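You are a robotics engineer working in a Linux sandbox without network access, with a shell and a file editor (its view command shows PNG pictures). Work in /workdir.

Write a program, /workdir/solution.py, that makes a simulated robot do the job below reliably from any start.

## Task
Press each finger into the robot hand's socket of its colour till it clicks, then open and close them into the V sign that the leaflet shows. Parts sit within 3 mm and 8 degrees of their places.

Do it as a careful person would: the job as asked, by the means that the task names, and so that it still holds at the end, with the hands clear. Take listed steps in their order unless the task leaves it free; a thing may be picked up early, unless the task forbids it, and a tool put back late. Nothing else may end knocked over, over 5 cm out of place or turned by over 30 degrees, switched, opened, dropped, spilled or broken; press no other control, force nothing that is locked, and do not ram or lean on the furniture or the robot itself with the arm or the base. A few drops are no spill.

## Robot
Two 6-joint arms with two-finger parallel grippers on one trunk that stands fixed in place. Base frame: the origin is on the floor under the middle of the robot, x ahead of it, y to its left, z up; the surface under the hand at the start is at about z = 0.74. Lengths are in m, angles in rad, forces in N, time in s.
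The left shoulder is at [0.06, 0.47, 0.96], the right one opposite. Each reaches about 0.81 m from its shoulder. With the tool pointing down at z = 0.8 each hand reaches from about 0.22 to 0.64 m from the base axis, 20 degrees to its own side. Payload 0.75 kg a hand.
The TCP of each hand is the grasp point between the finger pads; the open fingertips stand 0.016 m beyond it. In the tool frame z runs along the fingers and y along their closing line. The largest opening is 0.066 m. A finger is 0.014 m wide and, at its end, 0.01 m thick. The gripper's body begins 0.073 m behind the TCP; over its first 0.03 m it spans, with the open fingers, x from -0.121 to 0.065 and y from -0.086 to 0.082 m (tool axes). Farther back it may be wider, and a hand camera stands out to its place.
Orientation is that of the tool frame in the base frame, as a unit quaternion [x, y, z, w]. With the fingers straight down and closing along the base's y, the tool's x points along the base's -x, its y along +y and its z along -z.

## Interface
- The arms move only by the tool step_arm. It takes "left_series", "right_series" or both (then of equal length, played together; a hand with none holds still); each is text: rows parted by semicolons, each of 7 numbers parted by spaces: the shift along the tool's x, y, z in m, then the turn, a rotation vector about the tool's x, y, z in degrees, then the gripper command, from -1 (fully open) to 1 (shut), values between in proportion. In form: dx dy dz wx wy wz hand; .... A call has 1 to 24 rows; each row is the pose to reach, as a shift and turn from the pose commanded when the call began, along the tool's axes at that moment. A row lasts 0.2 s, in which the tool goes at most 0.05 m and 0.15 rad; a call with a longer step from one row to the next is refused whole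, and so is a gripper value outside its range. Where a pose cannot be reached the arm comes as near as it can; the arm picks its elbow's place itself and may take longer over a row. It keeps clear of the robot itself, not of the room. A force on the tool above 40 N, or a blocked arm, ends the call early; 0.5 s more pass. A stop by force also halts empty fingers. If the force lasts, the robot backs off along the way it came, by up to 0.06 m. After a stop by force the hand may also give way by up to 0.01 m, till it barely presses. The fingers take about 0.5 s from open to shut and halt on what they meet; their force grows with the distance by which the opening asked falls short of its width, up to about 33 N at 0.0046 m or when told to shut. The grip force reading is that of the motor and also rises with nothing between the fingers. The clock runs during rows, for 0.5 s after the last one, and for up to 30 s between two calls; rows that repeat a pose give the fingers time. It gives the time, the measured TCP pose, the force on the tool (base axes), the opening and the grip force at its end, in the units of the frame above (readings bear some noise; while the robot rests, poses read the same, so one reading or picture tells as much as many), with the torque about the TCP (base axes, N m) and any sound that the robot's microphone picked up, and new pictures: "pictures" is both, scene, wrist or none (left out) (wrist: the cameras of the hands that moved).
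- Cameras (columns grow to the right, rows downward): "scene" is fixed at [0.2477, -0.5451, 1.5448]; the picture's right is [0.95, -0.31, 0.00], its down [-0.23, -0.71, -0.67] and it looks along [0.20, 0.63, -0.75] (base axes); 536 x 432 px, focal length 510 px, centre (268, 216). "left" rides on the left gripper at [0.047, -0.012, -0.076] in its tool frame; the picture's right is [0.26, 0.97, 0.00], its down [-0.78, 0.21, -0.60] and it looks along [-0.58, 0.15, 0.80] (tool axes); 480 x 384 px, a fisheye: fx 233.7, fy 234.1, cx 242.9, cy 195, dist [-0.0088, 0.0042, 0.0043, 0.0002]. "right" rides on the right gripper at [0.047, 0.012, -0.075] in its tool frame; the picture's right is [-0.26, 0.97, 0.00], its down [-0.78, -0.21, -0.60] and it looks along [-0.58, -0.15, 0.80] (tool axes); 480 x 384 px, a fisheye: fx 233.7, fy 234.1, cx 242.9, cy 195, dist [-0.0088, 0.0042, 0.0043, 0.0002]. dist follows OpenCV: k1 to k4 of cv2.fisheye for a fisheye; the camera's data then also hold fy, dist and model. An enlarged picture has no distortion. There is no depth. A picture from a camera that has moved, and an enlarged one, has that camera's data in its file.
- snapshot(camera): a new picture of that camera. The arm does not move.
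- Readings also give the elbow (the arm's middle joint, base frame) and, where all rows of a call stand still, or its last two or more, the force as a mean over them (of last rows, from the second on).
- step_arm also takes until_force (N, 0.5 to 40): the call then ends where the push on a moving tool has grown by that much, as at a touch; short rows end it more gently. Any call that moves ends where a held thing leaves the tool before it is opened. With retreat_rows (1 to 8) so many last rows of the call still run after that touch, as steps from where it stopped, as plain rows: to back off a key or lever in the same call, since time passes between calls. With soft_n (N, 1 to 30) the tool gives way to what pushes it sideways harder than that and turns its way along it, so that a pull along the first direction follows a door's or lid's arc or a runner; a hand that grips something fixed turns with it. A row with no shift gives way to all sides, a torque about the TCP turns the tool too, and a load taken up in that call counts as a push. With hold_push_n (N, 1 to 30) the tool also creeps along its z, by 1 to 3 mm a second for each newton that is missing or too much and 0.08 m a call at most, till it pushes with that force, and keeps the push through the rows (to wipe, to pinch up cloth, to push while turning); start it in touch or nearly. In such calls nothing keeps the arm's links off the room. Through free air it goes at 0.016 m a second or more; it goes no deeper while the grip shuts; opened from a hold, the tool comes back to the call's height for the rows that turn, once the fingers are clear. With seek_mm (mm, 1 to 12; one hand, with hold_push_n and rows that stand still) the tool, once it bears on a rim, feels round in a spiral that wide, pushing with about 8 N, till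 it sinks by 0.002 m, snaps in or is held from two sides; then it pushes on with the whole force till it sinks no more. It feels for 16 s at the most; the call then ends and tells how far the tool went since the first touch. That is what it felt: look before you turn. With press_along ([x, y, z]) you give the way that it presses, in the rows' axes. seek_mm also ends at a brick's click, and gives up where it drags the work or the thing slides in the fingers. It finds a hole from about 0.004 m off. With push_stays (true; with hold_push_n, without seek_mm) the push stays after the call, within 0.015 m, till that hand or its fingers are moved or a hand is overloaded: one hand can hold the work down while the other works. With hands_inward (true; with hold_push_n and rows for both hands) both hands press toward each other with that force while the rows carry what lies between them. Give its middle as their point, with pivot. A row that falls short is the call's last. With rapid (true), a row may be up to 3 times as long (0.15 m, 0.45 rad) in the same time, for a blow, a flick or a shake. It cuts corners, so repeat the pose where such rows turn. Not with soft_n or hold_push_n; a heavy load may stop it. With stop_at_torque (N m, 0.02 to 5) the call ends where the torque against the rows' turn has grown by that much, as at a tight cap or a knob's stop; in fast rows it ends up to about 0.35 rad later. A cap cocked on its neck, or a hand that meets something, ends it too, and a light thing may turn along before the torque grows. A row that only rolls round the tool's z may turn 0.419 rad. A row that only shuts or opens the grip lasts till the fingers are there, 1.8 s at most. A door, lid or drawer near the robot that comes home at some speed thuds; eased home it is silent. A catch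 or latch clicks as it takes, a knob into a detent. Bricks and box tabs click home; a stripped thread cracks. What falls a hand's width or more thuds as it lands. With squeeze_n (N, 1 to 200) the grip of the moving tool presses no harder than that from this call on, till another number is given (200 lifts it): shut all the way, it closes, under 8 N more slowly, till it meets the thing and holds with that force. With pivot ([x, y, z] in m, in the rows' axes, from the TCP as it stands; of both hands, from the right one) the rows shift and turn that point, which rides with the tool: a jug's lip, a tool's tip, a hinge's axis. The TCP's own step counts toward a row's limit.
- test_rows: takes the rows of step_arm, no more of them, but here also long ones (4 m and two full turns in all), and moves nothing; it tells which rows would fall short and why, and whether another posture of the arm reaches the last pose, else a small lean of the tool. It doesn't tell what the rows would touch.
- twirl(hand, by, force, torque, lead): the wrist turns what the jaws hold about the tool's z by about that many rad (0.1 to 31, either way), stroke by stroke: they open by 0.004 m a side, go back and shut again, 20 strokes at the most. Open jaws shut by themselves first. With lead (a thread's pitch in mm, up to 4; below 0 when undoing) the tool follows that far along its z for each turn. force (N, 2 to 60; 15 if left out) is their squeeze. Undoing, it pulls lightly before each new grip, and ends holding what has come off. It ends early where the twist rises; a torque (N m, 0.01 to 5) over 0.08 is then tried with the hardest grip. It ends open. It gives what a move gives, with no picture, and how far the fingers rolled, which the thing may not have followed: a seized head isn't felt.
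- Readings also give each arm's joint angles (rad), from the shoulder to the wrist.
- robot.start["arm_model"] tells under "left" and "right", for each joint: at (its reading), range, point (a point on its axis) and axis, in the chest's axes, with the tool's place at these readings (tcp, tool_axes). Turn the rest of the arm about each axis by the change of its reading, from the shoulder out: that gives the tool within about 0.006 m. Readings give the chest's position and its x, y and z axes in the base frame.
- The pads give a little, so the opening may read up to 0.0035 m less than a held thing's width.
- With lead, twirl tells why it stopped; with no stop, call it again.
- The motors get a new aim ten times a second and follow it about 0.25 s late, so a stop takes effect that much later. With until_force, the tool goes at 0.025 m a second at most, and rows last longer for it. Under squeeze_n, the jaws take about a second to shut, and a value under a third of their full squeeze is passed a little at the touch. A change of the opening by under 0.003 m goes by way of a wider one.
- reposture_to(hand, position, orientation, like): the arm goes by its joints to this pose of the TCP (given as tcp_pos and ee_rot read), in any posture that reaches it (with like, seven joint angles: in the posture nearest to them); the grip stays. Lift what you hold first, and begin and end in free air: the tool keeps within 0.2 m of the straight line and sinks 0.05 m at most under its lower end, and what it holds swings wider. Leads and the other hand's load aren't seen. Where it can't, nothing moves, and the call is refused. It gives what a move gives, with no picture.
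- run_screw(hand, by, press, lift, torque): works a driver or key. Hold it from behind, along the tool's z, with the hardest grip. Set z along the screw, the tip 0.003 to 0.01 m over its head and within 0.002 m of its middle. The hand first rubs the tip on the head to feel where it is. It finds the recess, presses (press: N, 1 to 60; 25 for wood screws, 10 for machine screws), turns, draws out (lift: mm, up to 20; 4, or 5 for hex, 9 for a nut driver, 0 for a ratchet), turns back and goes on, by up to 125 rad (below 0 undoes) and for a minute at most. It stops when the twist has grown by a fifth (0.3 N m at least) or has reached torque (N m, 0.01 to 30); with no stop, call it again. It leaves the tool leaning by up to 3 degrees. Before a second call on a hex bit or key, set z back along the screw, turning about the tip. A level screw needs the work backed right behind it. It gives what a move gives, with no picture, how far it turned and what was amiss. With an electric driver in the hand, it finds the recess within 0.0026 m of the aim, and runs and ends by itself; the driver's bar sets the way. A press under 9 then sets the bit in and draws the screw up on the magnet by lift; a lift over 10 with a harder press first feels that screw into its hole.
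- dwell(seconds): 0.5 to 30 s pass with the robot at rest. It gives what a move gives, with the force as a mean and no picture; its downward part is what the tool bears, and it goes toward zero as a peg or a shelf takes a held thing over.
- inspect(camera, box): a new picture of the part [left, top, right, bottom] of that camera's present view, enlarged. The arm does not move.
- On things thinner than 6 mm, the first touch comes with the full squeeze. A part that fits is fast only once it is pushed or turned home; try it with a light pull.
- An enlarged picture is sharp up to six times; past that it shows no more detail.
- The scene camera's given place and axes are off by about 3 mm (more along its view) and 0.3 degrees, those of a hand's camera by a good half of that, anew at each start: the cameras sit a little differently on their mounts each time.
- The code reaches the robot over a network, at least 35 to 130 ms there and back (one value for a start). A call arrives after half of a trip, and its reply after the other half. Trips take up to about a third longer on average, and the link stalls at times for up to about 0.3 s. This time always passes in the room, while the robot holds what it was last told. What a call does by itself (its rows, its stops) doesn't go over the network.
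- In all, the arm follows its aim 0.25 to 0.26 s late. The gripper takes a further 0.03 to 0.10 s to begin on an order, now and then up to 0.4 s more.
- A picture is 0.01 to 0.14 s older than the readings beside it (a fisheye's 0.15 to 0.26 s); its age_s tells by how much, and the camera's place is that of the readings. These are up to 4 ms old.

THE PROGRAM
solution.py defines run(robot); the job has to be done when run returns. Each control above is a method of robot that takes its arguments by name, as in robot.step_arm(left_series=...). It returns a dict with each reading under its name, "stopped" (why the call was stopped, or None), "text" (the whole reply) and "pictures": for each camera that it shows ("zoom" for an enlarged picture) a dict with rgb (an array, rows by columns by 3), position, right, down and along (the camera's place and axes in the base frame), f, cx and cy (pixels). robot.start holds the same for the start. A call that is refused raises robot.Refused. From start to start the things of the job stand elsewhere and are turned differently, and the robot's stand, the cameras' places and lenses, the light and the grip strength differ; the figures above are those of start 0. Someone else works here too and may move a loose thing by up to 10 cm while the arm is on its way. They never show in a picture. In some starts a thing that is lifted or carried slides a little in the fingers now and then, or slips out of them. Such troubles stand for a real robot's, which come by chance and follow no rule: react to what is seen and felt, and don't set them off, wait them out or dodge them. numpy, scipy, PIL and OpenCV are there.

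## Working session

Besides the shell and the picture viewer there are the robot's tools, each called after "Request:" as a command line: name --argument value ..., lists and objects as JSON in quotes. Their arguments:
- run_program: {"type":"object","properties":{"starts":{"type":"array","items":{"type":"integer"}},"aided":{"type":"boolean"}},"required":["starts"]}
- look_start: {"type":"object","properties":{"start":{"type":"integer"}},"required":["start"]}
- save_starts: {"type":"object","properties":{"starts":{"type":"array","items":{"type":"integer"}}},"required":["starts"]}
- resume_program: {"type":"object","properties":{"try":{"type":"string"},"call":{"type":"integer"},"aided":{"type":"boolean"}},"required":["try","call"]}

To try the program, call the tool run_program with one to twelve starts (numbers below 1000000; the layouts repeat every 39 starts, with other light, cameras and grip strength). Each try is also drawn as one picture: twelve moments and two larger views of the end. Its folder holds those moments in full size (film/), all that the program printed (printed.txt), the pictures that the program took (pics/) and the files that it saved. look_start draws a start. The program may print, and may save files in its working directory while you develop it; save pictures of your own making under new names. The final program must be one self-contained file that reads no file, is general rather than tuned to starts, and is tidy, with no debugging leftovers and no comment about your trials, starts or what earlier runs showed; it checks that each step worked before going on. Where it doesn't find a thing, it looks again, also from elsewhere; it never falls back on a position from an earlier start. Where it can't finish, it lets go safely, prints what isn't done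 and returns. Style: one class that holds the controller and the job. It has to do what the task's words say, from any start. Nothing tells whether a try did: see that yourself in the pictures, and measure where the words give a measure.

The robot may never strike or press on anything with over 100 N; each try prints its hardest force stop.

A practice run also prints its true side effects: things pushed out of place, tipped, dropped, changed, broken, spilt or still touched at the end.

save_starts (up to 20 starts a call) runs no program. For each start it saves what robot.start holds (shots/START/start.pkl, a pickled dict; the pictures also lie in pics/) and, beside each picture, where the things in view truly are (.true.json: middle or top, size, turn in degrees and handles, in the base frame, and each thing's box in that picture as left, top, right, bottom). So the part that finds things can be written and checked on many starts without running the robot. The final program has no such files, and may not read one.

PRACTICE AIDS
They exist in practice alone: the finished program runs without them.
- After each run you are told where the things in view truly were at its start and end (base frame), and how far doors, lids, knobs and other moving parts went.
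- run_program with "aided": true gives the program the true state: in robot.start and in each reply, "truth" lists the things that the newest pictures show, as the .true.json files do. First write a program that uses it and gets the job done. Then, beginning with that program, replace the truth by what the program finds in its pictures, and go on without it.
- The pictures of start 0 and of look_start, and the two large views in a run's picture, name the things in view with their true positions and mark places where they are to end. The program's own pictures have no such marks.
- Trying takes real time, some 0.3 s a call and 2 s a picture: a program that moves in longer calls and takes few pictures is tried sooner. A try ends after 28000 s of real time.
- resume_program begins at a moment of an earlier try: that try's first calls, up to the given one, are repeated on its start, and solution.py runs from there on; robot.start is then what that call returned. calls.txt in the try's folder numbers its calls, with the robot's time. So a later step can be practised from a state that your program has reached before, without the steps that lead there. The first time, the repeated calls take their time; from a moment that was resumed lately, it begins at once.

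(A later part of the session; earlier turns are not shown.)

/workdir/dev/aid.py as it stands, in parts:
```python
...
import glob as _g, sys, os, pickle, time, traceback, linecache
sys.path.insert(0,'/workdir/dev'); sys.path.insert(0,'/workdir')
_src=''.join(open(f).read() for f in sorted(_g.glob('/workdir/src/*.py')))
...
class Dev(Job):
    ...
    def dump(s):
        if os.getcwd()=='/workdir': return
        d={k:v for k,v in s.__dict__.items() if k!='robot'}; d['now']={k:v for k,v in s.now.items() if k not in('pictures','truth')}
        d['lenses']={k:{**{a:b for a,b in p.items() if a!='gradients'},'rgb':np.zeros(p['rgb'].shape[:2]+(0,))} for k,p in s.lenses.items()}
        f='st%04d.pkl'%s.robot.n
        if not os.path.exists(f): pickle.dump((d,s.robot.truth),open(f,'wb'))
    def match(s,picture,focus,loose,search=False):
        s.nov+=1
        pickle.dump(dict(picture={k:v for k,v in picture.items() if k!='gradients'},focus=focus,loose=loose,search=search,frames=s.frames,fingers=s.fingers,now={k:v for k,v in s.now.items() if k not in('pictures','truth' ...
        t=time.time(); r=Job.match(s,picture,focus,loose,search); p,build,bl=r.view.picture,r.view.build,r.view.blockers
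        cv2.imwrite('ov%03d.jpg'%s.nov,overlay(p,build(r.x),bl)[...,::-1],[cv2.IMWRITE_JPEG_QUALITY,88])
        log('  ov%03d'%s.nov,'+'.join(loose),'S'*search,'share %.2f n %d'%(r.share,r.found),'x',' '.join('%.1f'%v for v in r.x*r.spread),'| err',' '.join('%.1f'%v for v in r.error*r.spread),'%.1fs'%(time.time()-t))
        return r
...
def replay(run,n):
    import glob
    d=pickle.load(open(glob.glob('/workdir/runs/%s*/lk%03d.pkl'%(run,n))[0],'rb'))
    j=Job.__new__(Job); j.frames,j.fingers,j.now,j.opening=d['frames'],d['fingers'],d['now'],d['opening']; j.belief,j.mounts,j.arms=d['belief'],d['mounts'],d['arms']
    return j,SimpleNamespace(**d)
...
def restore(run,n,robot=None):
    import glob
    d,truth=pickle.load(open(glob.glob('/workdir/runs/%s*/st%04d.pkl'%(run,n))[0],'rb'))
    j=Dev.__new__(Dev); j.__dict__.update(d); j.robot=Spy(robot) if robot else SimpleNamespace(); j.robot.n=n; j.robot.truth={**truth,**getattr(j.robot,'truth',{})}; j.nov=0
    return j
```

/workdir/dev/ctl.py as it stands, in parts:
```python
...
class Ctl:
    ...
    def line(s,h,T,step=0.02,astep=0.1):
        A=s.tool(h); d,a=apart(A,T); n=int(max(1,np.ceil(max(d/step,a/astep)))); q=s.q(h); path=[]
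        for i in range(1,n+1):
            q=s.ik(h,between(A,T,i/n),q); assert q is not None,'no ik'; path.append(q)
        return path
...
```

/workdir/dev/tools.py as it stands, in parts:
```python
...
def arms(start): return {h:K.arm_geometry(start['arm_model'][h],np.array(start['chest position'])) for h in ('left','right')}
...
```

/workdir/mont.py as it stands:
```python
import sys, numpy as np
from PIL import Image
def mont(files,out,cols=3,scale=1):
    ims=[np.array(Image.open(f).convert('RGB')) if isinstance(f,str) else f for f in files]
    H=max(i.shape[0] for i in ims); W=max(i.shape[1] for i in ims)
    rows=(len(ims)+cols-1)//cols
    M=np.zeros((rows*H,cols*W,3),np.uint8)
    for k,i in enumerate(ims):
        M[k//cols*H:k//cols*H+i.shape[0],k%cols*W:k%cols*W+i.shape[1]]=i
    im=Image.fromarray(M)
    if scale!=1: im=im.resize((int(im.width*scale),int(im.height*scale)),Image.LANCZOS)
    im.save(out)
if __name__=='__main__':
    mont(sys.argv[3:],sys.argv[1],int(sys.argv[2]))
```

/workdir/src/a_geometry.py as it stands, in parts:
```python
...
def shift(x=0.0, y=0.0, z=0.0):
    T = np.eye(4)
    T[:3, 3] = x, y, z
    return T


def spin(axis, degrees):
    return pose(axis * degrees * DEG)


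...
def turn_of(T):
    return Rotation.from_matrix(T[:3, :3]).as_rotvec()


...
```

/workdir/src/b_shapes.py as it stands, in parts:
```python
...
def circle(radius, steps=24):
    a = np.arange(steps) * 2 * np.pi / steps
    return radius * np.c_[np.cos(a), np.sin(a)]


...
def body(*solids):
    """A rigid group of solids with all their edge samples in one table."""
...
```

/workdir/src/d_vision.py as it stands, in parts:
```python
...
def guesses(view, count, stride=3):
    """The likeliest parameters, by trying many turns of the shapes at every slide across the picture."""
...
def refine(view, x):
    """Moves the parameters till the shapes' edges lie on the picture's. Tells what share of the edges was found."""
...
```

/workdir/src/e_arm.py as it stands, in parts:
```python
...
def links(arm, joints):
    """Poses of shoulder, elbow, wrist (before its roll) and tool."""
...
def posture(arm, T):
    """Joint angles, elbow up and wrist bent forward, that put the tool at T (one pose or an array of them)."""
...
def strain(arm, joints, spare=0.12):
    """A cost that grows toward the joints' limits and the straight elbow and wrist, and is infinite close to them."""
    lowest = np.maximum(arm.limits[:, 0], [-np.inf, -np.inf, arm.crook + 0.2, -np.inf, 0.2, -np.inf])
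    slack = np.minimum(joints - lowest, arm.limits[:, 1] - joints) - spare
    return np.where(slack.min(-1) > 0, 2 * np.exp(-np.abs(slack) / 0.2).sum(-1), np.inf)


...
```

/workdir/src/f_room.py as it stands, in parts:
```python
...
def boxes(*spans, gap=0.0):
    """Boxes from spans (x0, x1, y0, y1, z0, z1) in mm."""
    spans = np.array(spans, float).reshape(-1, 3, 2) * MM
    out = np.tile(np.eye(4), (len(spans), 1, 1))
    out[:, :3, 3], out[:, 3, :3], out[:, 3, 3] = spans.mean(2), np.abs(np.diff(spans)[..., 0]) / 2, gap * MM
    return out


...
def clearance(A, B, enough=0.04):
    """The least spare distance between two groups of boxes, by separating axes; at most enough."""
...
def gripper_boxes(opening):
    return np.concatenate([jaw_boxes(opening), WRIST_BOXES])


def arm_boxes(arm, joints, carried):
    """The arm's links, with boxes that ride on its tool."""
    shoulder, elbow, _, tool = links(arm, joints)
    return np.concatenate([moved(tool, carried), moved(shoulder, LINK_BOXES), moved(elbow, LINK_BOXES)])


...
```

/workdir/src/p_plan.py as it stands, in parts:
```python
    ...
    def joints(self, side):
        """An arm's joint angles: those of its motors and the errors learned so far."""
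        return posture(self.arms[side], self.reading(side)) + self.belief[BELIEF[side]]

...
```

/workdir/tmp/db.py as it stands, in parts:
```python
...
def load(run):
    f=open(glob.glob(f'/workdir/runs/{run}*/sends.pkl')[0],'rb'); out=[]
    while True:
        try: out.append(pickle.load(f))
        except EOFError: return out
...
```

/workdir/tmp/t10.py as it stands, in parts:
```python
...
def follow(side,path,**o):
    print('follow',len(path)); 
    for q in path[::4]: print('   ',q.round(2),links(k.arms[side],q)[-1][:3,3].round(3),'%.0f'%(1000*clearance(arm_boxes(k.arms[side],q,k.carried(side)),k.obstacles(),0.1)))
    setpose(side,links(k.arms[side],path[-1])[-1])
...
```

```bash
cd /workdir && grep -m2 'out of reach' runs/019_start20/trace.txt; grep -h -o 'row [0-9]*: the.*' runs/0*/trace.txt | sed 's/row [0-9]*//' | sort | uniq -c; cd runs/019_start2 && python3 ../../mont.py ../../tmp/m.jpg 3 ov016.jpg ov017.jpg ov019.jpg ov020.jpg ov021.jpg ov028.jpg; grep -A1 'ov01[0-9]' trace.txt | cut -c1-220 | grep -v '#'
```

```text
  #312 t=499 R rows 12 p [ 0.3382 -0.2199  0.8953] F [0.9, 2.1, 2.7] w 28.8 ff 0.0 right hand out of reach, approached as far as the arm can: row 6 (row 6: the arm would meet the robot's body; short by 0.006 m and 0.07 rad)
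  #314 t=501 R rows 12 p [ 0.338  -0.2202  0.8948] F [0.3, 1.2, 2.1] w 28.8 ff 0.1 right hand out of reach, approached as far as the arm can: row 1 (row 1: the arm would meet the robot's body; short by 0.005 m and 0.052 rad)
      1 : the arm would meet the robot's body; short by 0.004 m and 0.052 rad)
     26 : the arm would meet the robot's body; short by 0.005 m and 0.052 rad)
      7 : the arm would meet the robot's body; short by 0.006 m and 0.052 rad)
      1 : the arm would meet the robot's body; short by 0.006 m and 0.07 rad)
  ov010 right  share 0.54 n 309 x -0.3 0.1 -0.0 -0.4 -1.0 0.1 | err 0.8 0.7 0.7 1.0 0.5 1.3 0.2s
  ov011 right  share 0.47 n 284 x -0.3 0.1 -0.1 -0.6 -1.0 -0.0 | err 0.8 0.7 0.7 0.9 0.5 1.3 0.3s
  ov012 right+blue  share 0.50 n 298 x -0.1 -0.0 0.0 0.0 0.1 -0.2 -0.3 -0.2 0.0 0.0 0.0 -0.0 0.1 0.1 | err 0.9 0.9 0.9 1.1 0.9 1.4 1.3 1.2 1.2 0.7 0.7 0.7 2.5 3.0 0.3s
       blue right bends [85.3 85.7] true [87.1, 85.0]
--
  ov013 right+blue  share 0.47 n 304 x -0.1 0.0 -0.0 -0.6 -0.5 0.2 -0.4 0.1 -0.1 -0.1 -0.1 0.0 0.1 0.1 | err 0.9 0.9 0.9 1.1 0.8 1.4 1.3 1.1 1.2 0.7 0.7 0.7 2.4 2.9 0.2s
       blue right bends [85.5 85.8] true [87.1, 85.0]
--
  ov014 right+blue  share 0.39 n 295 x -0.1 0.2 -0.1 -0.7 -1.6 0.1 -0.5 0.6 -0.3 -0.1 -0.2 0.0 0.1 0.0 | err 0.9 0.9 0.9 1.0 0.8 1.2 1.2 1.1 1.1 0.7 0.7 0.7 2.1 3.0 0.3s
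       blue right bends [85.6 85.9] true [87.1, 85.0]
--
  ov015 right+blue  share 0.42 n 317 x 0.1 0.2 0.0 0.3 -0.3 -0.5 0.6 0.6 0.1 0.0 -0.0 -0.1 0.2 0.1 | err 0.9 0.9 0.9 1.0 0.8 1.2 1.2 1.1 1.1 0.7 0.7 0.7 2.2 2.9 0.3s
       blue right bends [85.8 85.9] true [87.1, 85.0]
--
  ov016 blue S share 0.47 n 288 x -0.0 0.8 -1.1 -0.4 -0.3 -0.4 0.2 0.0 | err 1.1 1.2 0.8 0.9 0.5 1.3 3.1 4.0 0.9s
       blue left bends [85.9 85.9] true [87.2, 85.0]
--
  ov017 hand S share 0.84 n 445 x 0.9 -2.5 -4.1 3.3 -17.7 4.9 | err 0.4 0.6 0.7 1.6 0.6 3.2 1.0s
       toolerr left ([ -6.3 -16.9   4.3] mm, [ 3.3 -3.2 -1.6] deg) q [ 1.14  0.56  1.56 -1.37  1.26 -1.25]
--
  ov018 hand  share 0.76 n 425 x -0.0 -0.2 -0.1 0.2 -1.1 0.6 | err 0.3 0.3 0.6 0.7 0.5 1.6 0.2s
  ov019 hand  share 0.81 n 448 x 0.1 0.2 -0.1 -0.2 -0.2 0.8 | err 0.2 0.3 0.5 0.9 0.4 1.5 0.5s
  ov020 hand+blue  share 0.61 n 673 x 0.1 -0.1 -0.0 -0.1 0.2 0.6 -0.0 -0.8 -0.2 -0.5 0.1 -0.3 -0.0 0.0 | err 0.2 0.3 0.5 0.8 0.4 1.5 0.7 1.0 0.8 0.8 0.7 0.8 1.6 2.0 0.4s
```

View /workdir/tmp/m.jpg

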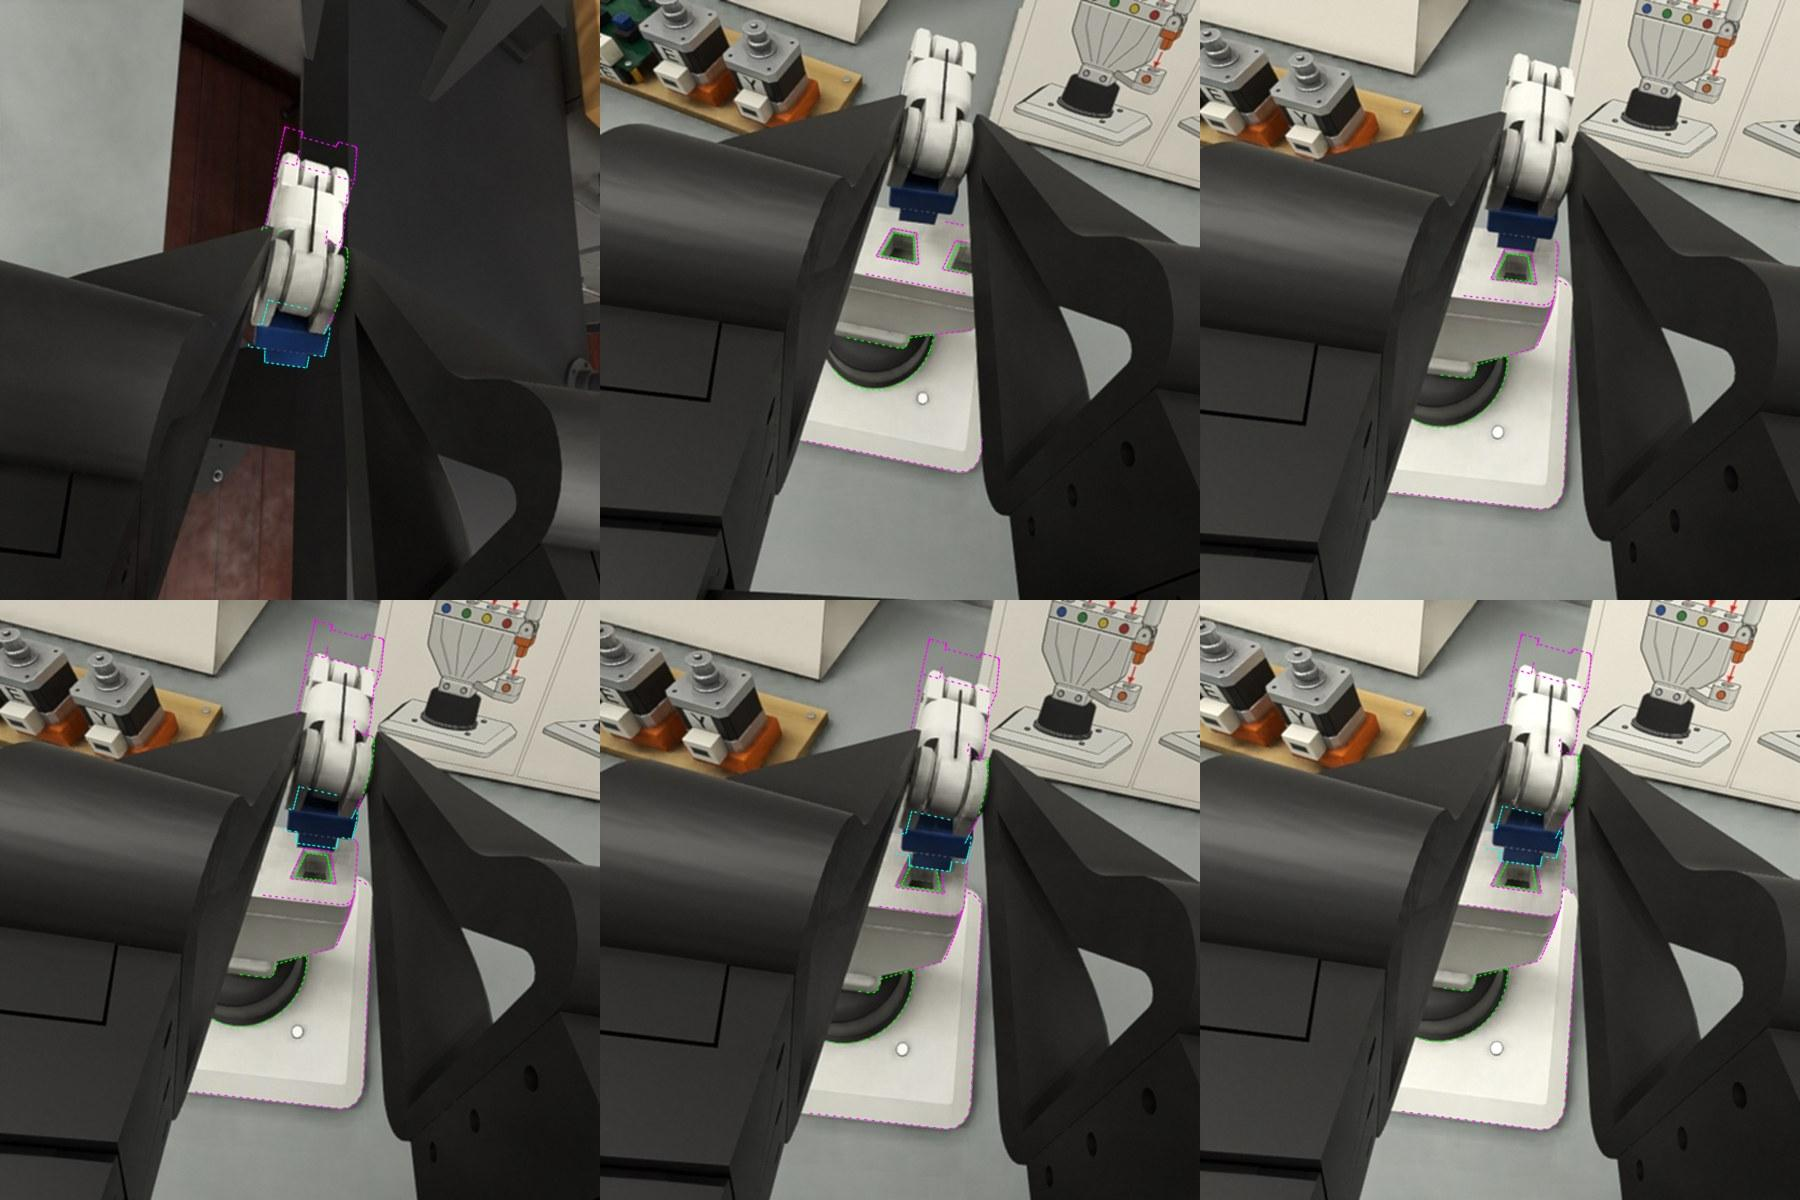

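```bash
cd /workdir/runs/019_start2 && python3 ../../mont.py ../../tmp/m.jpg 3 ov008.jpg ov009.jpg ov010.jpg ov011.jpg ov013.jpg ov015.jpg; grep  'ov00[5-9]' trace.txt | cut -c1-220 | grep -v '#'
```

```text
  ov005 holder+blue  share 0.92 n 1237 x 0.0 -0.0 -0.0 0.0 0.3 0.0 -0.1 -0.1 0.0 -0.1 -0.0 0.1 -0.1 0.2 | err 0.4 0.5 0.3 0.7 0.6 0.7 0.9 1.0 0.5 0.6 0.6 0.6 1.6 1.5 0.5s
  ov006 holder+blue  share 0.93 n 1215 x 0.2 0.2 0.1 0.1 -0.1 -0.4 -0.2 -0.1 -0.0 -0.1 -0.2 0.1 -0.1 -0.0 | err 0.5 0.6 0.4 0.6 0.5 0.8 0.8 0.9 0.5 0.6 0.5 0.6 1.6 1.3 0.4s
  ov007 blue S share 0.77 n 495 x -0.2 -0.2 0.5 0.2 -0.5 0.4 -0.5 0.2 | err 1.4 1.6 1.1 0.9 0.5 1.2 2.2 1.9 0.6s
  ov008 blue S share 0.76 n 486 x 0.2 0.1 0.1 -0.0 -0.1 -0.1 0.5 0.2 | err 1.3 0.5 0.9 0.4 0.7 0.7 1.5 1.5 0.7s
  ov009 right S share 0.54 n 284 x -0.8 -0.3 0.2 -2.9 3.9 -3.9 | err 1.6 1.2 1.2 2.2 1.1 3.0 1.0s
```

View /workdir/tmp/m.jpg

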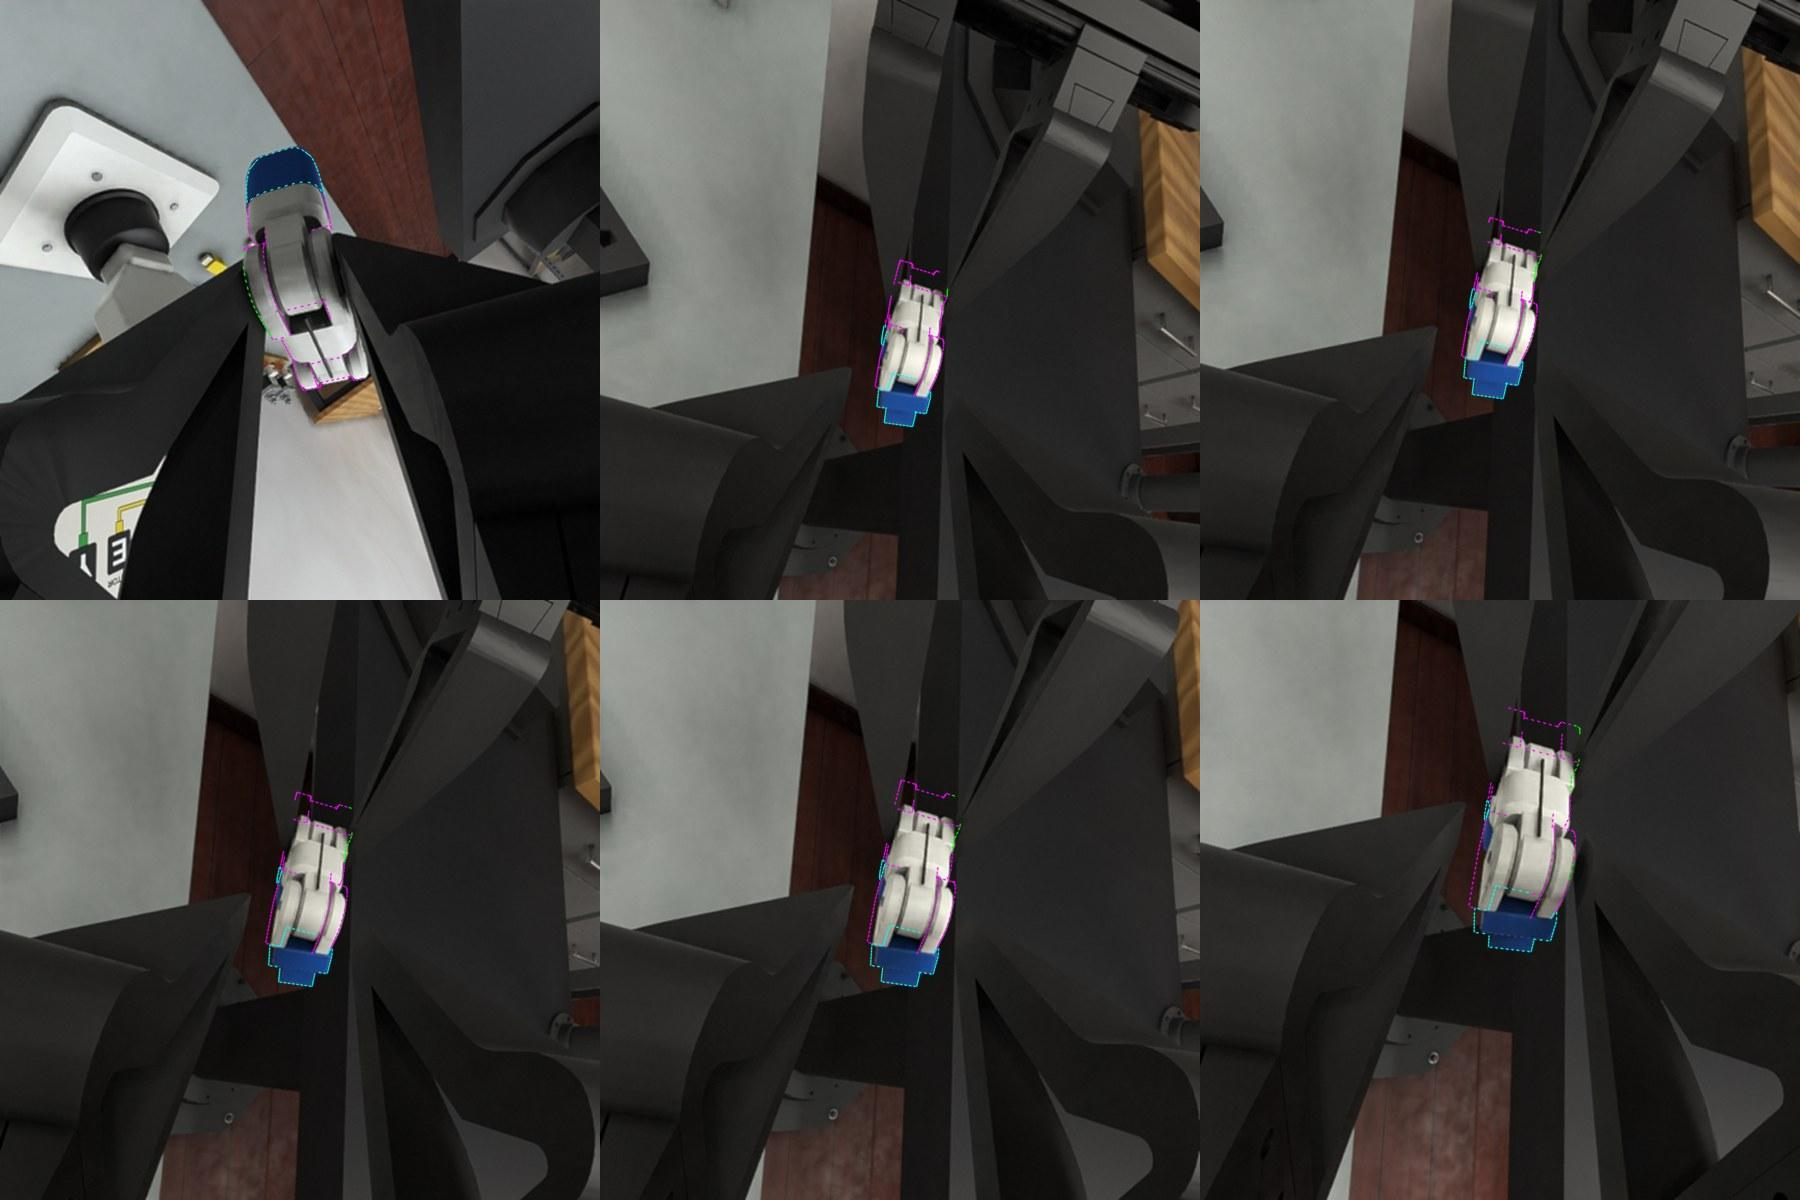

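```bash
cd /workdir && cat > tmp/t11.py <<'E'
import sys; sys.path.insert(0,'/workdir/dev')
from aid import *
import aid
for n in (9,16):
    j,d=replay('019_start2/',n) if 0 else replay('019_start2',n)
    import glob; print(glob.glob('/workdir/runs/019_start2*/lk%03d.pkl'%n))
    loose=d.loose if n==9 else {'blue':(5,6,4)}
    r=j.match(d.picture,d.focus,loose,True); print(r.share,r.found,r.x*r.spread)
    v=r.view; t=time.time(); G=guesses(v,12); print(time.time()-t)
    for x in G:
        q=refine(v,x); print('  ',(x*r.spread).round(1),'->',(q.x*r.spread).round(1),'%.2f %d'%(q.share,q.found))
E
sed -i "s|glob.glob('/workdir/runs/%s\*/lk%03d.pkl'%(run,n))\[0\]|sorted(glob.glob('/workdir/runs/%s*/lk%03d.pkl'%(run,n)))[0]|; s|glob.glob('/workdir/runs/%s\*/st%04d.pkl'%(run,n))\[0\]|sorted(glob.glob('/workdir/runs/%s*/st%04d.pkl'%(run,n)))[0]|" dev/aid.py; export OMP_NUM_THREADS=1 OPENBLAS_NUM_THREADS=1; timeout 300 python3 tmp/t11.py
```

```text
['/workdir/runs/019_start2/lk009.pkl', '/workdir/runs/019_start20/lk009.pkl']
0.5358882953844591 284.79315334832654 [-0.7643 -0.2587  0.1986 -2.8577  3.9478 -3.8949]
0.49779582023620605
   [ -1.2  -2.1   1.2  -9.3   2.4 -13.2] -> [-0.8 -0.3  0.2 -2.9  3.9 -3.9] 0.54 284
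['/workdir/runs/019_start2/lk016.pkl', '/workdir/runs/019_start20/lk016.pkl']
0.7788882236981005 457.9268291530326 [ 0.845  -2.7274 -0.8853 -5.9645 -0.97   -6.9671  2.4835  0.045 ]
0.4919247627258301
   [-0.7 -1.4  1.1 -6.8 -0.6 -9.9  0.3  1.3] -> [ 0.9 -2.8 -0.9 -6.  -1.  -7.   2.5  0. ] 0.78 449
   [ 4.6  0.7 -2.2 -6.  -2.6 -7.5  0.5  1.7] -> [ 0.8 -2.7 -0.9 -6.  -1.  -7.   2.5  0. ] 0.78 457
   [-0.3 -1.8  0.4 -2.3  0.5 -1.4 -0.9  1.2] -> [ 0.9 -2.8 -0.9 -6.  -1.  -7.   2.6  0. ] 0.78 449
   [ -6.1  -2.7   1.8  -9.2   1.2 -13.8   1.7   0. ] -> [ 0.9 -2.8 -0.9 -6.  -1.  -7.   2.6  0. ] 0.78 449
   [  4.9   2.5  -2.7  -8.3  -2.  -11.7   0.9   0. ] -> [ 0.9 -2.7 -0.9 -6.  -1.  -7.1  2.5  0. ] 0.78 462
```

```bash
cd /workdir && cp solution.py tmp/sol_fetch.py && cat > solution.py <<'E'
import sys; sys.path.insert(0,'/workdir/dev')
from aid import *
def run(robot):
    j=Job(robot); rng=np.random.default_rng(1); out=[]
    j.robot=robot
    for side in SIDES:
        q=posture(j.arms[side],PARKED[side]); j.follow(side,np.linspace(j.joints(side),q,25)[1:])
    t0=time.time()
    for side in SIDES[::-1]:
        arm=j.arms[side]; n=0
        while n<500:
            T=shift(rng.uniform(0.15,0.45),rng.uniform(-0.35,0.35),rng.uniform(0.77,1.15))@spin(Z,rng.uniform(0,360))@spin(Y,rng.uniform(0,100))@spin(Z,rng.uniform(0,360))@DOWN
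            q=posture(arm,T)
            if not np.isfinite(strain(arm,q,0.06)): continue
            w=links(arm,q)[2][:3,3]
            if w[0]>0.27 and rng.random()<0.9: continue
            q0=j.joints(side)+j.lead[side]; first=links(arm,q0)[-1]
            rows=[(*D[:3,3],*turn_of(D)/DEG,-1) for D in inv(first)@np.array([links(arm,x)[-1] for x in np.linspace(q0,q,9)[1:]])]
            try: txt=robot.test_rows(**{side+'_series':"; ".join(" ".join("%.5f"%v for v in r) for r in rows)})['text']
            except robot.Refused as e: txt='REFUSED '+str(e)
            out.append((side,q0,q,txt)); n+=1
            if n<4: print(txt[:400])
    pickle.dump((j.arms,out),open('body.pkl','wb')); print(time.time()-t0)
E
```

```text
(no output)
```

Request:
run_program --starts '[20]' --aided true

```text
start 20: the program ran to its end; ended at 137 s after 1004 calls; force stops 0; side effects: none; picture: runs/020_start20/film.png
truly, at the start (base frame, m): printed robot hand middle [0.4, 0.079, 0.818], turned -19.0 degrees; printed index finger middle [0.324, -0.137, 0.78], turned -66.0 degrees; printed long finger middle [0.379, -0.263, 0.78], turned -66.0 degrees; printed ring finger middle [0.361, -0.221, 0.78], turned -66.0 degrees; printed little finger middle [0.305, -0.095, 0.78], turned -66.0 degrees; printed thumb middle [0.343, -0.179, 0.78], turned -66.0 degrees; ring finger tip middle [0.358, -0.214, 0.852], turned to 0.0 degrees (shut 0.0, open 95.0); ring finger link middle [0.36, -0.218, 0.814], turned to 0.0 degrees (shut 0.0, open 95.0); index finger tip middle [0.329, -0.147, 0.85], turned to 0.0 degrees (shut 0.0, open 95.0); long finger link middle [0.358, -0.272, 0.795], turned to 85.0 degrees (shut 0.0, open 95.0); thumb tip middle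 [0.343, -0.179, 0.82], turned to 0.0 degrees (shut 0.0, open 95.0); long finger tip middle [0.336, -0.284, 0.777], turned to 85.0 degrees (shut 0.0, open 95.0); index finger link middle [0.326, -0.14, 0.814], turned to 0.0 degrees (shut 0.0, open 95.0); finger holder middle [0.35, -0.175, 0.758], turned -66.0 degrees; little finger link middle [0.289, -0.102, 0.795], turned to 85.0 degrees (shut 0.0, open 95.0); green plug middle [0.291, 0.235, 0.746], turned 180.0 degrees
truly, at the end (base frame, m): printed robot hand middle [0.4, 0.079, 0.818], turned -19.0 degrees; printed index finger middle [0.324, -0.137, 0.78], turned -66.0 degrees; printed long finger middle [0.379, -0.263, 0.78], turned -66.0 degrees; printed ring finger middle [0.361, -0.221, 0.78], turned -66.0 degrees; printed little finger middle [0.305, -0.095, 0.78], turned -66.0 degrees; printed thumb middle [0.343, -0.179, 0.78], turned -66.0 degrees; new nozzle middle [0.366, -0.505, 0.766], turned 90.0 degrees; heater cover middle [0.406, -0.63, 0.818], turned -90.0 degrees; ring finger tip middle [0.358, -0.214, 0.852], turned to 0.0 degrees (shut 0.0, open 95.0); nozzle block middle [0.366, -0.505, 0.753], turned -90.0 degrees; long finger link middle [0.358, -0.272, 0.795], turned to 85.0 degrees (shut 0.0, open 95.0); long finger tip middle [0.336, -0.284, 0.777], turned to 85.0 degrees (shut 0.0, open 95.0); ring finger link middle [0.36, -0.218, 0.814], turned to 0.0 degrees (shut 0.0, open 95.0); thumb tip middle [0.343, -0.179, 0.82], turned to 0.0 degrees (shut 0.0, open 95.0); index finger tip middle [0.329, -0.147, 0.85], turned to 0.0 degrees (shut 0.0, open 95.0); red plug middle [0.336, 0.262, 0.746], turned 180.0 degrees
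truly, parts that move: ring finger tip turns from 0 (shut) to 95 (open) degrees: 0 at the start, 0 to 0 on the way, 0 at the end; ring finger link turns from 0 (shut) to 95 (open) degrees: 0 at the start, 0 to 0 on the way, 0 at the end; index finger tip turns from 0 (shut) to 95 (open) degrees: 0 at the start, 0 to 0 on the way, 0 at the end; long finger link turns from 0 (shut) to 95 (open) degrees: 85 at the start, 85 to 85 on the way, 85 at the end; thumb tip turns from 0 (shut) to 95 (open) degrees: 0 at the start, 0 to 0 on the way, 0 at the end; long finger tip turns from 0 (shut) to 95 (open) degrees: 85 at the start, 85 to 85 on the way, 85 at the end; index finger link turns from 0 (shut) to 95 (open) degrees: 0 at the start, 0 to 0 on the way, 0 at the end; little finger link turns from 0 (shut) to 95 (open) degrees: 85 at the start, 85 to 85 on the way, 85 at the end
right hand would fall short: row 8 (row 8: the arm would meet the robot's body; short by 0.082 m and 0.314 rad; no clear posture reaches the last pose from here; it does with the tool turned by [-0.105, 0.105, 0.209] rad about the base axes)
every row is in reach
right hand would fall short: row 8 (row 8: the arm would meet the robot's body; short by 0.095 m and 0.349 rad; no clear posture reaches the last pose from here; it does with the tool turned by [0.07, -0.035, 0.244] rad about the base axes)
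every row is in reach
every row is in reach
every row is in reach
268.4220812320709
```

```bash
cd /workdir && cat dev/plot.py; cat > tmp/t12.py <<'E'
import sys,re,collections; sys.path.insert(0,'/workdir/dev')
from aid import *
arms,out=pickle.load(open('runs/020_start20/body.pkl','rb'))
print(collections.Counter(re.sub(r'[-\d.]+','',t.split(';')[0])[:110] for *_,t in out))
im=np.full((1300,1500,3),255,np.uint8)
for side,q0,q,t in out:
    m=re.search(r'row (\d+): (.*?);',t); ok=t.startswith('every')
    if not ok and (not m or 'body' not in m[2]): continue
    if not ok: q=np.linspace(q0,q,9)[int(m[1])]
    s,e,w,T=links(arms[side],q); w=w[:3,3]*[1,1 if side=='left' else -1,1]
    c=(0,160,0) if ok else (0,0,255)
    cv2.circle(im,(int(700+w[1]*1500),int(600-w[0]*1500)),3,c,-1)
    if abs(w[1])<0.3: cv2.circle(im,(int(100+w[0]*1500),int(1280-(w[2]-0.75)*1000)),3,c,-1)
    cv2.circle(im,(int(1000+w[1]*800),int(1280-(w[2]-0.75)*1000)),3,c,-1) if w[0]<0.15 else 0
for v in np.arange(0,0.41,0.1): cv2.line(im,(0,int(600-v*1500)),(1500,int(600-v*1500)),(200,200,200)); cv2.line(im,(int(100+v*1500),700),(int(100+v*1500),1300),(200,200,200)); cv2.line(im,(int(700+v*1500),0),(int(700+v*1500),650),(200,200,200))
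for z in np.arange(0.8,1.4,0.1): cv2.line(im,(0,int(1280-(z-0.75)*1000)),(1500,int(1280-(z-0.75)*1000)),(200,200,200))
cv2.imwrite('tmp/p.png',im)
E
python3 tmp/t12.py
```

```text
import numpy as np, cv2
def scat(sets,title='',size=(330,260)):
    im=np.full((size[1],size[0],3),255,'u1'); A=np.vstack([np.c_[x,y] for x,y in sets]); lo,hi=A.min(0),A.max(0); pad=(hi-lo)*.06+1e-9; lo-=pad; hi+=pad
    f=lambda x,y:(int((x-lo[0])/(hi[0]-lo[0])*size[0]),int((hi[1]-y)/(hi[1]-lo[1])*size[1]))
    cv2.line(im,f(lo[0],0),f(hi[0],0),(200,200,200)); cv2.line(im,f(0,lo[1]),f(0,hi[1]),(200,200,200))
    for (x,y),c in zip(sets,[(255,0,0),(0,0,255),(0,160,0),(200,0,200),(0,0,0),(255,140,0)]*3):
        for a,b in zip(x,y): cv2.circle(im,f(a,b),2,c,-1)
    cv2.putText(im,'%s x[%.3g,%.3g] y[%.3g,%.3g]'%(title,lo[0],hi[0],lo[1],hi[1]),(2,12),0,.4,(0,0,0)); cv2.rectangle(im,(0,0),(size[0]-1,size[1]-1),(0,0,0))
    return im
Counter({'every row is in reach': 664, "right hand would fall short: row  (row : the arm would meet the robot's body": 52, 'left hand would fall short: row ,  (row : joint  at its end ( is at the shoulder)': 40, "left hand would fall short: row  (row : the arm would meet the robot's body": 32, 'right hand would fall short: row  (row : joint  at its end ( is at the shoulder)': 31, 'right hand would fall short: row ,  (row : joint  at its end ( is at the shoulder)': 31, 'right hand would fall short: row , ,  (row : joint  at its end ( is at the shoulder)': 27, 'left hand would fall short: row  (row : joint  at its end ( is at the shoulder)': 25, 'left hand would fall short: row , ,  (row : joint  at its end ( is at the shoulder)': 25, "right hand would fall short: row ,  (row : the arm would meet the robot's body": 17, "left hand would fall short: row ,  (row : the arm would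 meet the robot's body": 13, 'left hand would fall short: row  (row : the arm is stretched': 10, 'right hand would fall short: row  (row : the arm is stretched': 8, 'right hand would fall short: row ,  (row : the arm is stretched': 4, 'right hand would fall short: row , , ,  (row : joint  at its end ( is at the shoulder)': 4, 'left hand would fall short: row , , ,  (row : joint  at its end ( is at the shoulder)': 4, "right hand would fall short: row  (row : the arm can't take that pose from this posture": 3, 'left hand would fall short: row ,  (row : the arm is stretched': 2, "left hand would fall short: row , ,  (row : the arm would meet the robot's body": 2, "left hand would fall short: row  (row : the arm can't take that pose from this posture": 2, "right hand would fall short: row , ,  (row : the arm would meet the robot's body": 1, "right hand would fall short: row , ,  (row : the arm can't take that pose from this posture": 1, "left hand would fall short: row , ,  (row : the arm can't take that pose from this posture": 1, "left hand would fall short: row ,  (row : the arm can't take that pose from this posture": 1})
```

View /workdir/tmp/p.png

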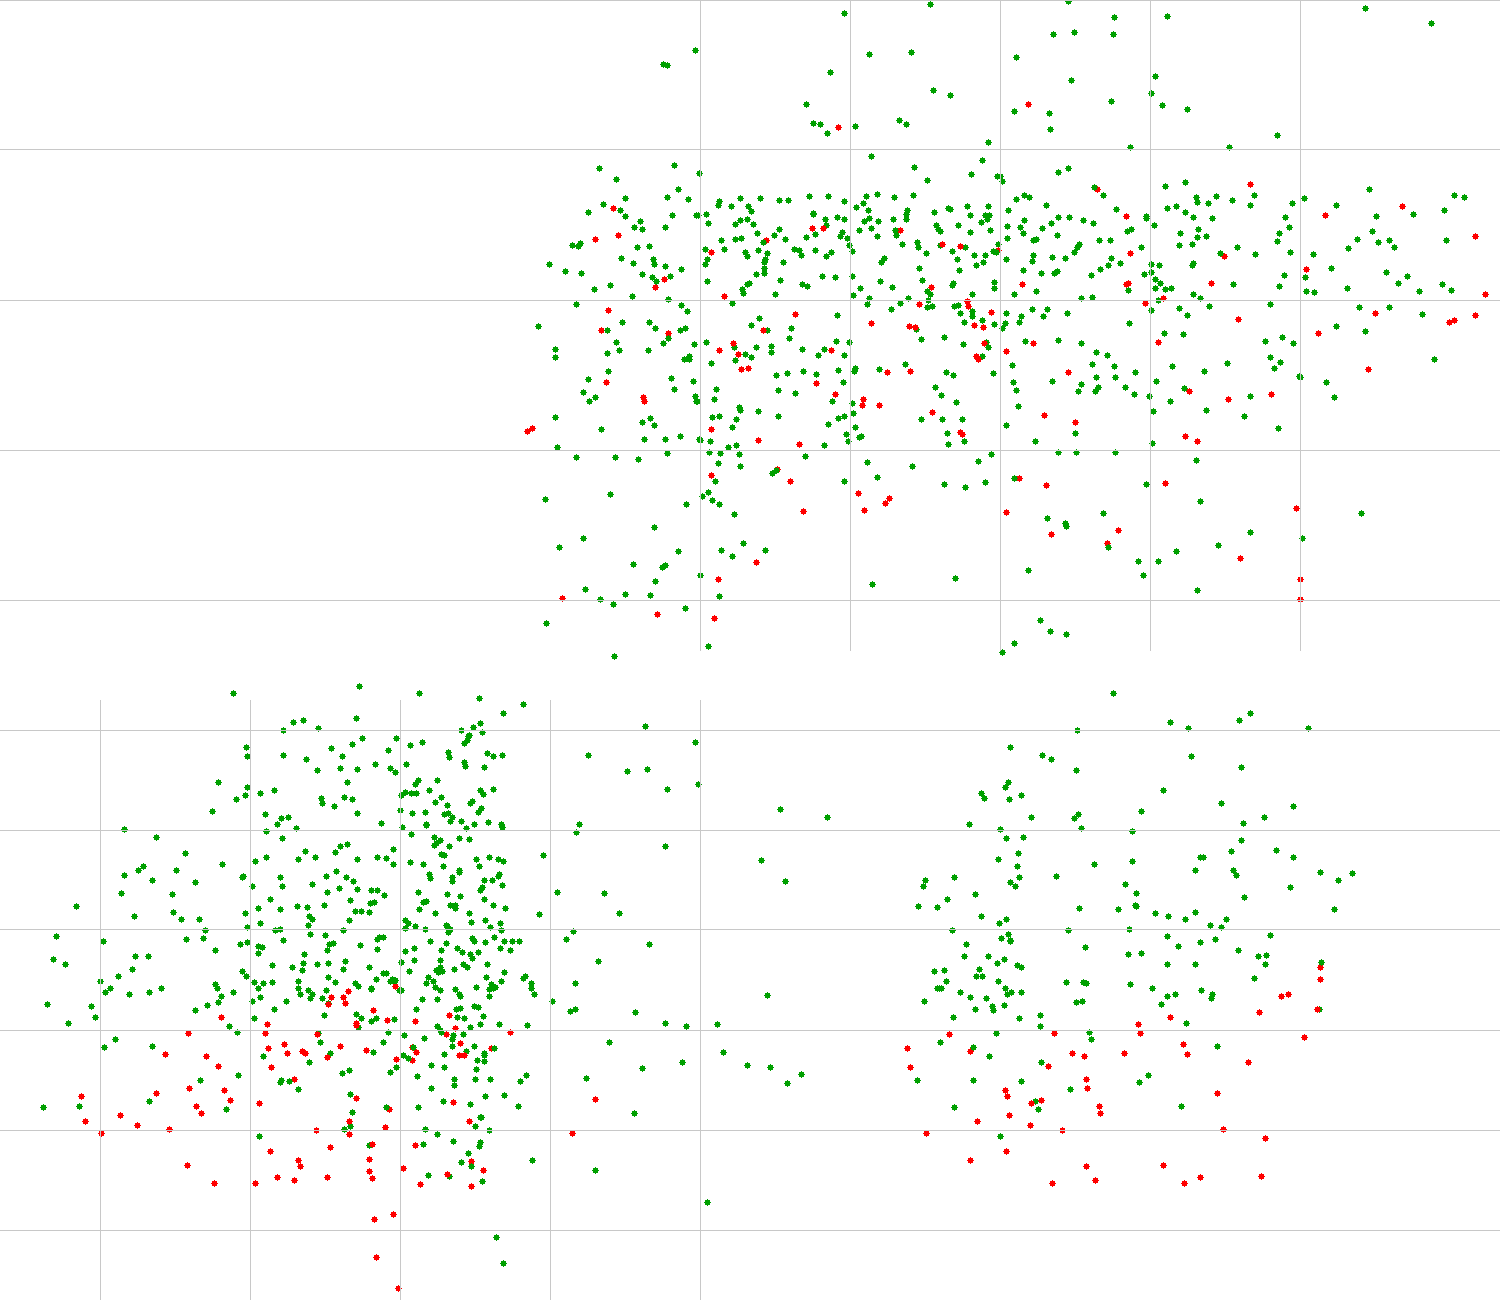

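```bash
cd /workdir && cat > tmp/t13.py <<'E'
import sys,re,collections; sys.path.insert(0,'/workdir/dev')
from aid import *
arms,out=pickle.load(open('runs/020_start20/body.pkl','rb'))
print(arms['right'].limits.T,arms['left'].limits.T)
k=0
for side,q0,q,t in out:
    if 'at its end' in t and k<8: k+=1; print(side,q0.round(2),q.round(2),t[:230])
print(collections.Counter(re.search(r'joint (\d) at',t)[1] for *_,t in out if 'at its end' in t))
D=[]
for side,q0,q,t in out:
    m=re.search(r'row (\d+): (.*?);',t); ok=t.startswith('every')
    if not ok and (not m or 'body' not in m[2]): continue
    if not ok: q=np.linspace(q0,q,9)[int(m[1])]
    D.append((ok,arm_boxes(arms[side],q,gripper_boxes(WIDE)),q,side))
for xf in (120,150,180,210,240):
    row=[]
    for zt in (780,800,820,840,860):
        B=boxes((-300,xf,-700,700,0,zt)); c=np.array([clearance(A,B,0.1) for _,A,*_ in D]); ok=np.array([d[0] for d in D])
        row.append('%3d/%3d'%((~ok&(c>0)).sum(),(ok&(c<0)).sum()))
    print(xf,row)
E
python3 tmp/t13.py
```

```text
[[-3.0543 -1.8151  0.0349 -3.0543 -1.8326 -3.0543]
 [ 3.0543  1.2217  3.1067  3.0543  2.1991  3.0543]] [[-3.0543 -1.8151  0.0349 -3.0543 -1.8326 -3.0543]
 [ 3.0543  1.2217  3.1067  3.0543  2.1991  3.0543]]
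right [ 0.08 -0.41  1.82 -0.    1.7   0.08] [ 0.93 -0.04  1.84  0.04  0.58 -2.37] right hand would fall short: row 8 (row 8: joint 6 at its end (1 is at the shoulder); short by 0.006 m and 0.506 rad; another posture of the arm reaches the last pose)
right [ 0.08 -0.41  1.82 -0.    1.7   0.08] [ 1.02  0.46  2.08 -0.15  1.53 -2.94] right hand would fall short: row 7, 8 (row 7: joint 6 at its end (1 is at the shoulder); short by 0.007 m and 0.838 rad; no clear posture reaches the last pose from here)
right [ 0.08 -0.41  1.82 -0.    1.7   0.08] [ 0.95  0.01  2.33 -1.21  0.47 -2.21] right hand would fall short: row 7, 8 (row 7: joint 6 at its end (1 is at the shoulder); short by 0.009 m and 0.698 rad; another posture of the arm reaches the last pose)
right [ 0.08 -0.41  1.82 -0.    1.7   0.08] [ 1.44  0.76  1.47 -1.85  0.76 -1.74] right hand would fall short: row 6, 7, 8 (row 6: joint 6 at its end (1 is at the shoulder); short by 0.027 m and 1.204 rad; another posture of the arm reaches the last pose)
right [ 0.08 -0.41  1.82 -0.    1.7   0.08] [ 1.04 -0.38  2.52 -1.13  0.63 -2.83] right hand would fall short: row 6, 7, 8 (row 6: joint 6 at its end (1 is at the shoulder); short by 0.006 m and 0.698 rad; another posture of the arm reaches the last pose)
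right [ 0.08 -0.41  1.82 -0.    1.7   0.08] [ 1.69  0.5   2.85 -2.15  1.57 -1.2 ] right hand would fall short: row 6, 7, 8 (row 6: joint 4 at its end (1 is at the shoulder); short by 0.017 m and 1.274 rad; no clear posture reaches the last pose from here; it does with the tool turned by [-0.314, 0.401, 0.105] r
right [ 0.08 -0.41  1.82 -0.    1.7   0.08] [ 1.33  0.53  1.86 -2.06  0.97 -2.02] right hand would fall short: row 6, 7, 8 (row 6: joint 6 at its end (1 is at the shoulder); short by 0.023 m and 1.204 rad; another posture of the arm reaches the last pose)
right [ 0.08 -0.41  1.82 -0.    1.7   0.08] [ 1.02 -0.59  2.15  0.09  1.27 -2.34] right hand would fall short: row 8 (row 8: joint 6 at its end (1 is at the shoulder); short by 0.007 m and 0.768 rad; another posture of the arm reaches the last pose)
Counter({'6': 146, '4': 27, '5': 8, '2': 6})
120 ['110/  0', '101/  0', ' 87/  1', ' 70/  7', ' 51/ 18']
150 [' 93/  0', ' 77/  0', ' 52/  2', ' 31/ 13', ' 15/ 39']
180 [' 77/  0', ' 48/  3', ' 18/ 11', '  8/ 39', '  5/ 70']
210 [' 69/ 11', ' 41/ 25', ' 15/ 43', '  7/ 82', '  5/121']
240 [' 65/ 24', ' 38/ 40', ' 13/ 62', '  7/101', '  4/137']
```

```bash
cd /workdir && cat >> tmp/t13.py <<'E'
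print()
for xf in (165,175,185,195):
    row=[]
    for zt in (815,825,835,845):
        B=boxes((-300,xf,-700,700,0,zt),(-300,140,400,700,0,1000),(-300,140,-700,-400,0,1000)); c=np.array([clearance(A,B,0.1) for _,A,*_ in D]); ok=np.array([d[0] for d in D])
        row.append('%3d/%3d'%((~ok&(c>0)).sum(),(ok&(c<0)).sum()))
    print(xf,row)
B=boxes((-300,180,-700,700,0,830))
for ok,A,q,side in D:
    c=clearance(A,B,0.2)
    if (not ok and c>0) or (ok and c<-0.012):
        i=np.argmin([clearance(A[i:i+1],B,0.2) for i in range(len(A))])
        s,e,w,T=links(arms[side],q); print(ok,side[0],'%.0f'%(c*1000),i,q.round(2),'w',w[:3,3].round(2),'tcp',T[:3,3].round(2))
E
python3 tmp/t13.py | tail -n +19
```

```text
165 ['  0/664', '  0/664', '  0/664', '  0/664']
175 ['  0/664', '  0/664', '  0/664', '  0/664']
185 ['  0/664', '  0/664', '  0/664', '  0/664']
195 ['  0/664', '  0/664', '  0/664', '  0/664']
False r 77 19 [ 2.28 -0.77  2.88 -1.01  1.5  -0.21] w [ 0.   -0.4   1.06] tcp [ 0.16 -0.32  0.96]
False r 47 19 [0.01 0.15 2.66 1.28 1.38 1.69] w [ 0.26 -0.47  0.97] tcp [ 0.22 -0.28  0.91]
False r 29 19 [ 1.01 -0.38  2.81 -0.95  0.28 -1.79] w [ 0.13 -0.35  1.03] tcp [ 0.22 -0.29  0.87]
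False r 83 22 [ 2.16 -0.77  2.93 -1.19  1.64 -0.06] w [ 0.01 -0.4   1.05] tcp [ 0.2  -0.34  1.  ]
True r -12 13 [ 1.3   0.7   1.41 -0.    0.93  1.4 ] w [0.19 0.01 1.  ] tcp [0.2  0.03 0.8 ]
True r -12 19 [ 1.38  0.56  1.94 -0.61  1.76  0.19] w [ 0.13 -0.09  0.94] tcp [ 0.21 -0.26  0.87]
False r 91 19 [-0.35 -0.3   2.84  1.12  1.82 -0.25] w [ 0.19 -0.52  1.02] tcp [ 0.16 -0.32  1.01]
False r 29 19 [ 1.86 -0.51  2.88 -0.9   1.12 -0.93] w [ 0.03 -0.36  1.04] tcp [ 0.17 -0.34  0.9 ]
False l 1 1 [ 1.3   0.24  2.11 -0.3   0.53 -1.87] w [0.15 0.14 1.03] tcp [0.2  0.1  0.83]
True l -17 19 [ 1.71  0.37  2.07 -0.79  1.34 -0.82] w [0.01 0.11 0.99] tcp [0.16 0.17 0.87]
False l 5 2 [ 1.23  0.13  2.25 -0.27  0.67 -1.9 ] w [0.16 0.18 1.03] tcp [0.2  0.18 0.84]
True l -23 19 [ 1.11  0.46  2.31 -1.97  0.59  0.69] w [0.19 0.2  0.92] tcp [0.33 0.16 0.78]
True l -21 19 [ 1.38  0.58  1.78 -1.53  0.64 -0.23] w [0.14 0.05 0.97] tcp [ 0.28 -0.03  0.85]
False l 85 22 [ 1.55 -0.68  3.02 -2.03  0.73  2.42] w [0.06 0.4  1.02] tcp [0.18 0.25 0.96]
```

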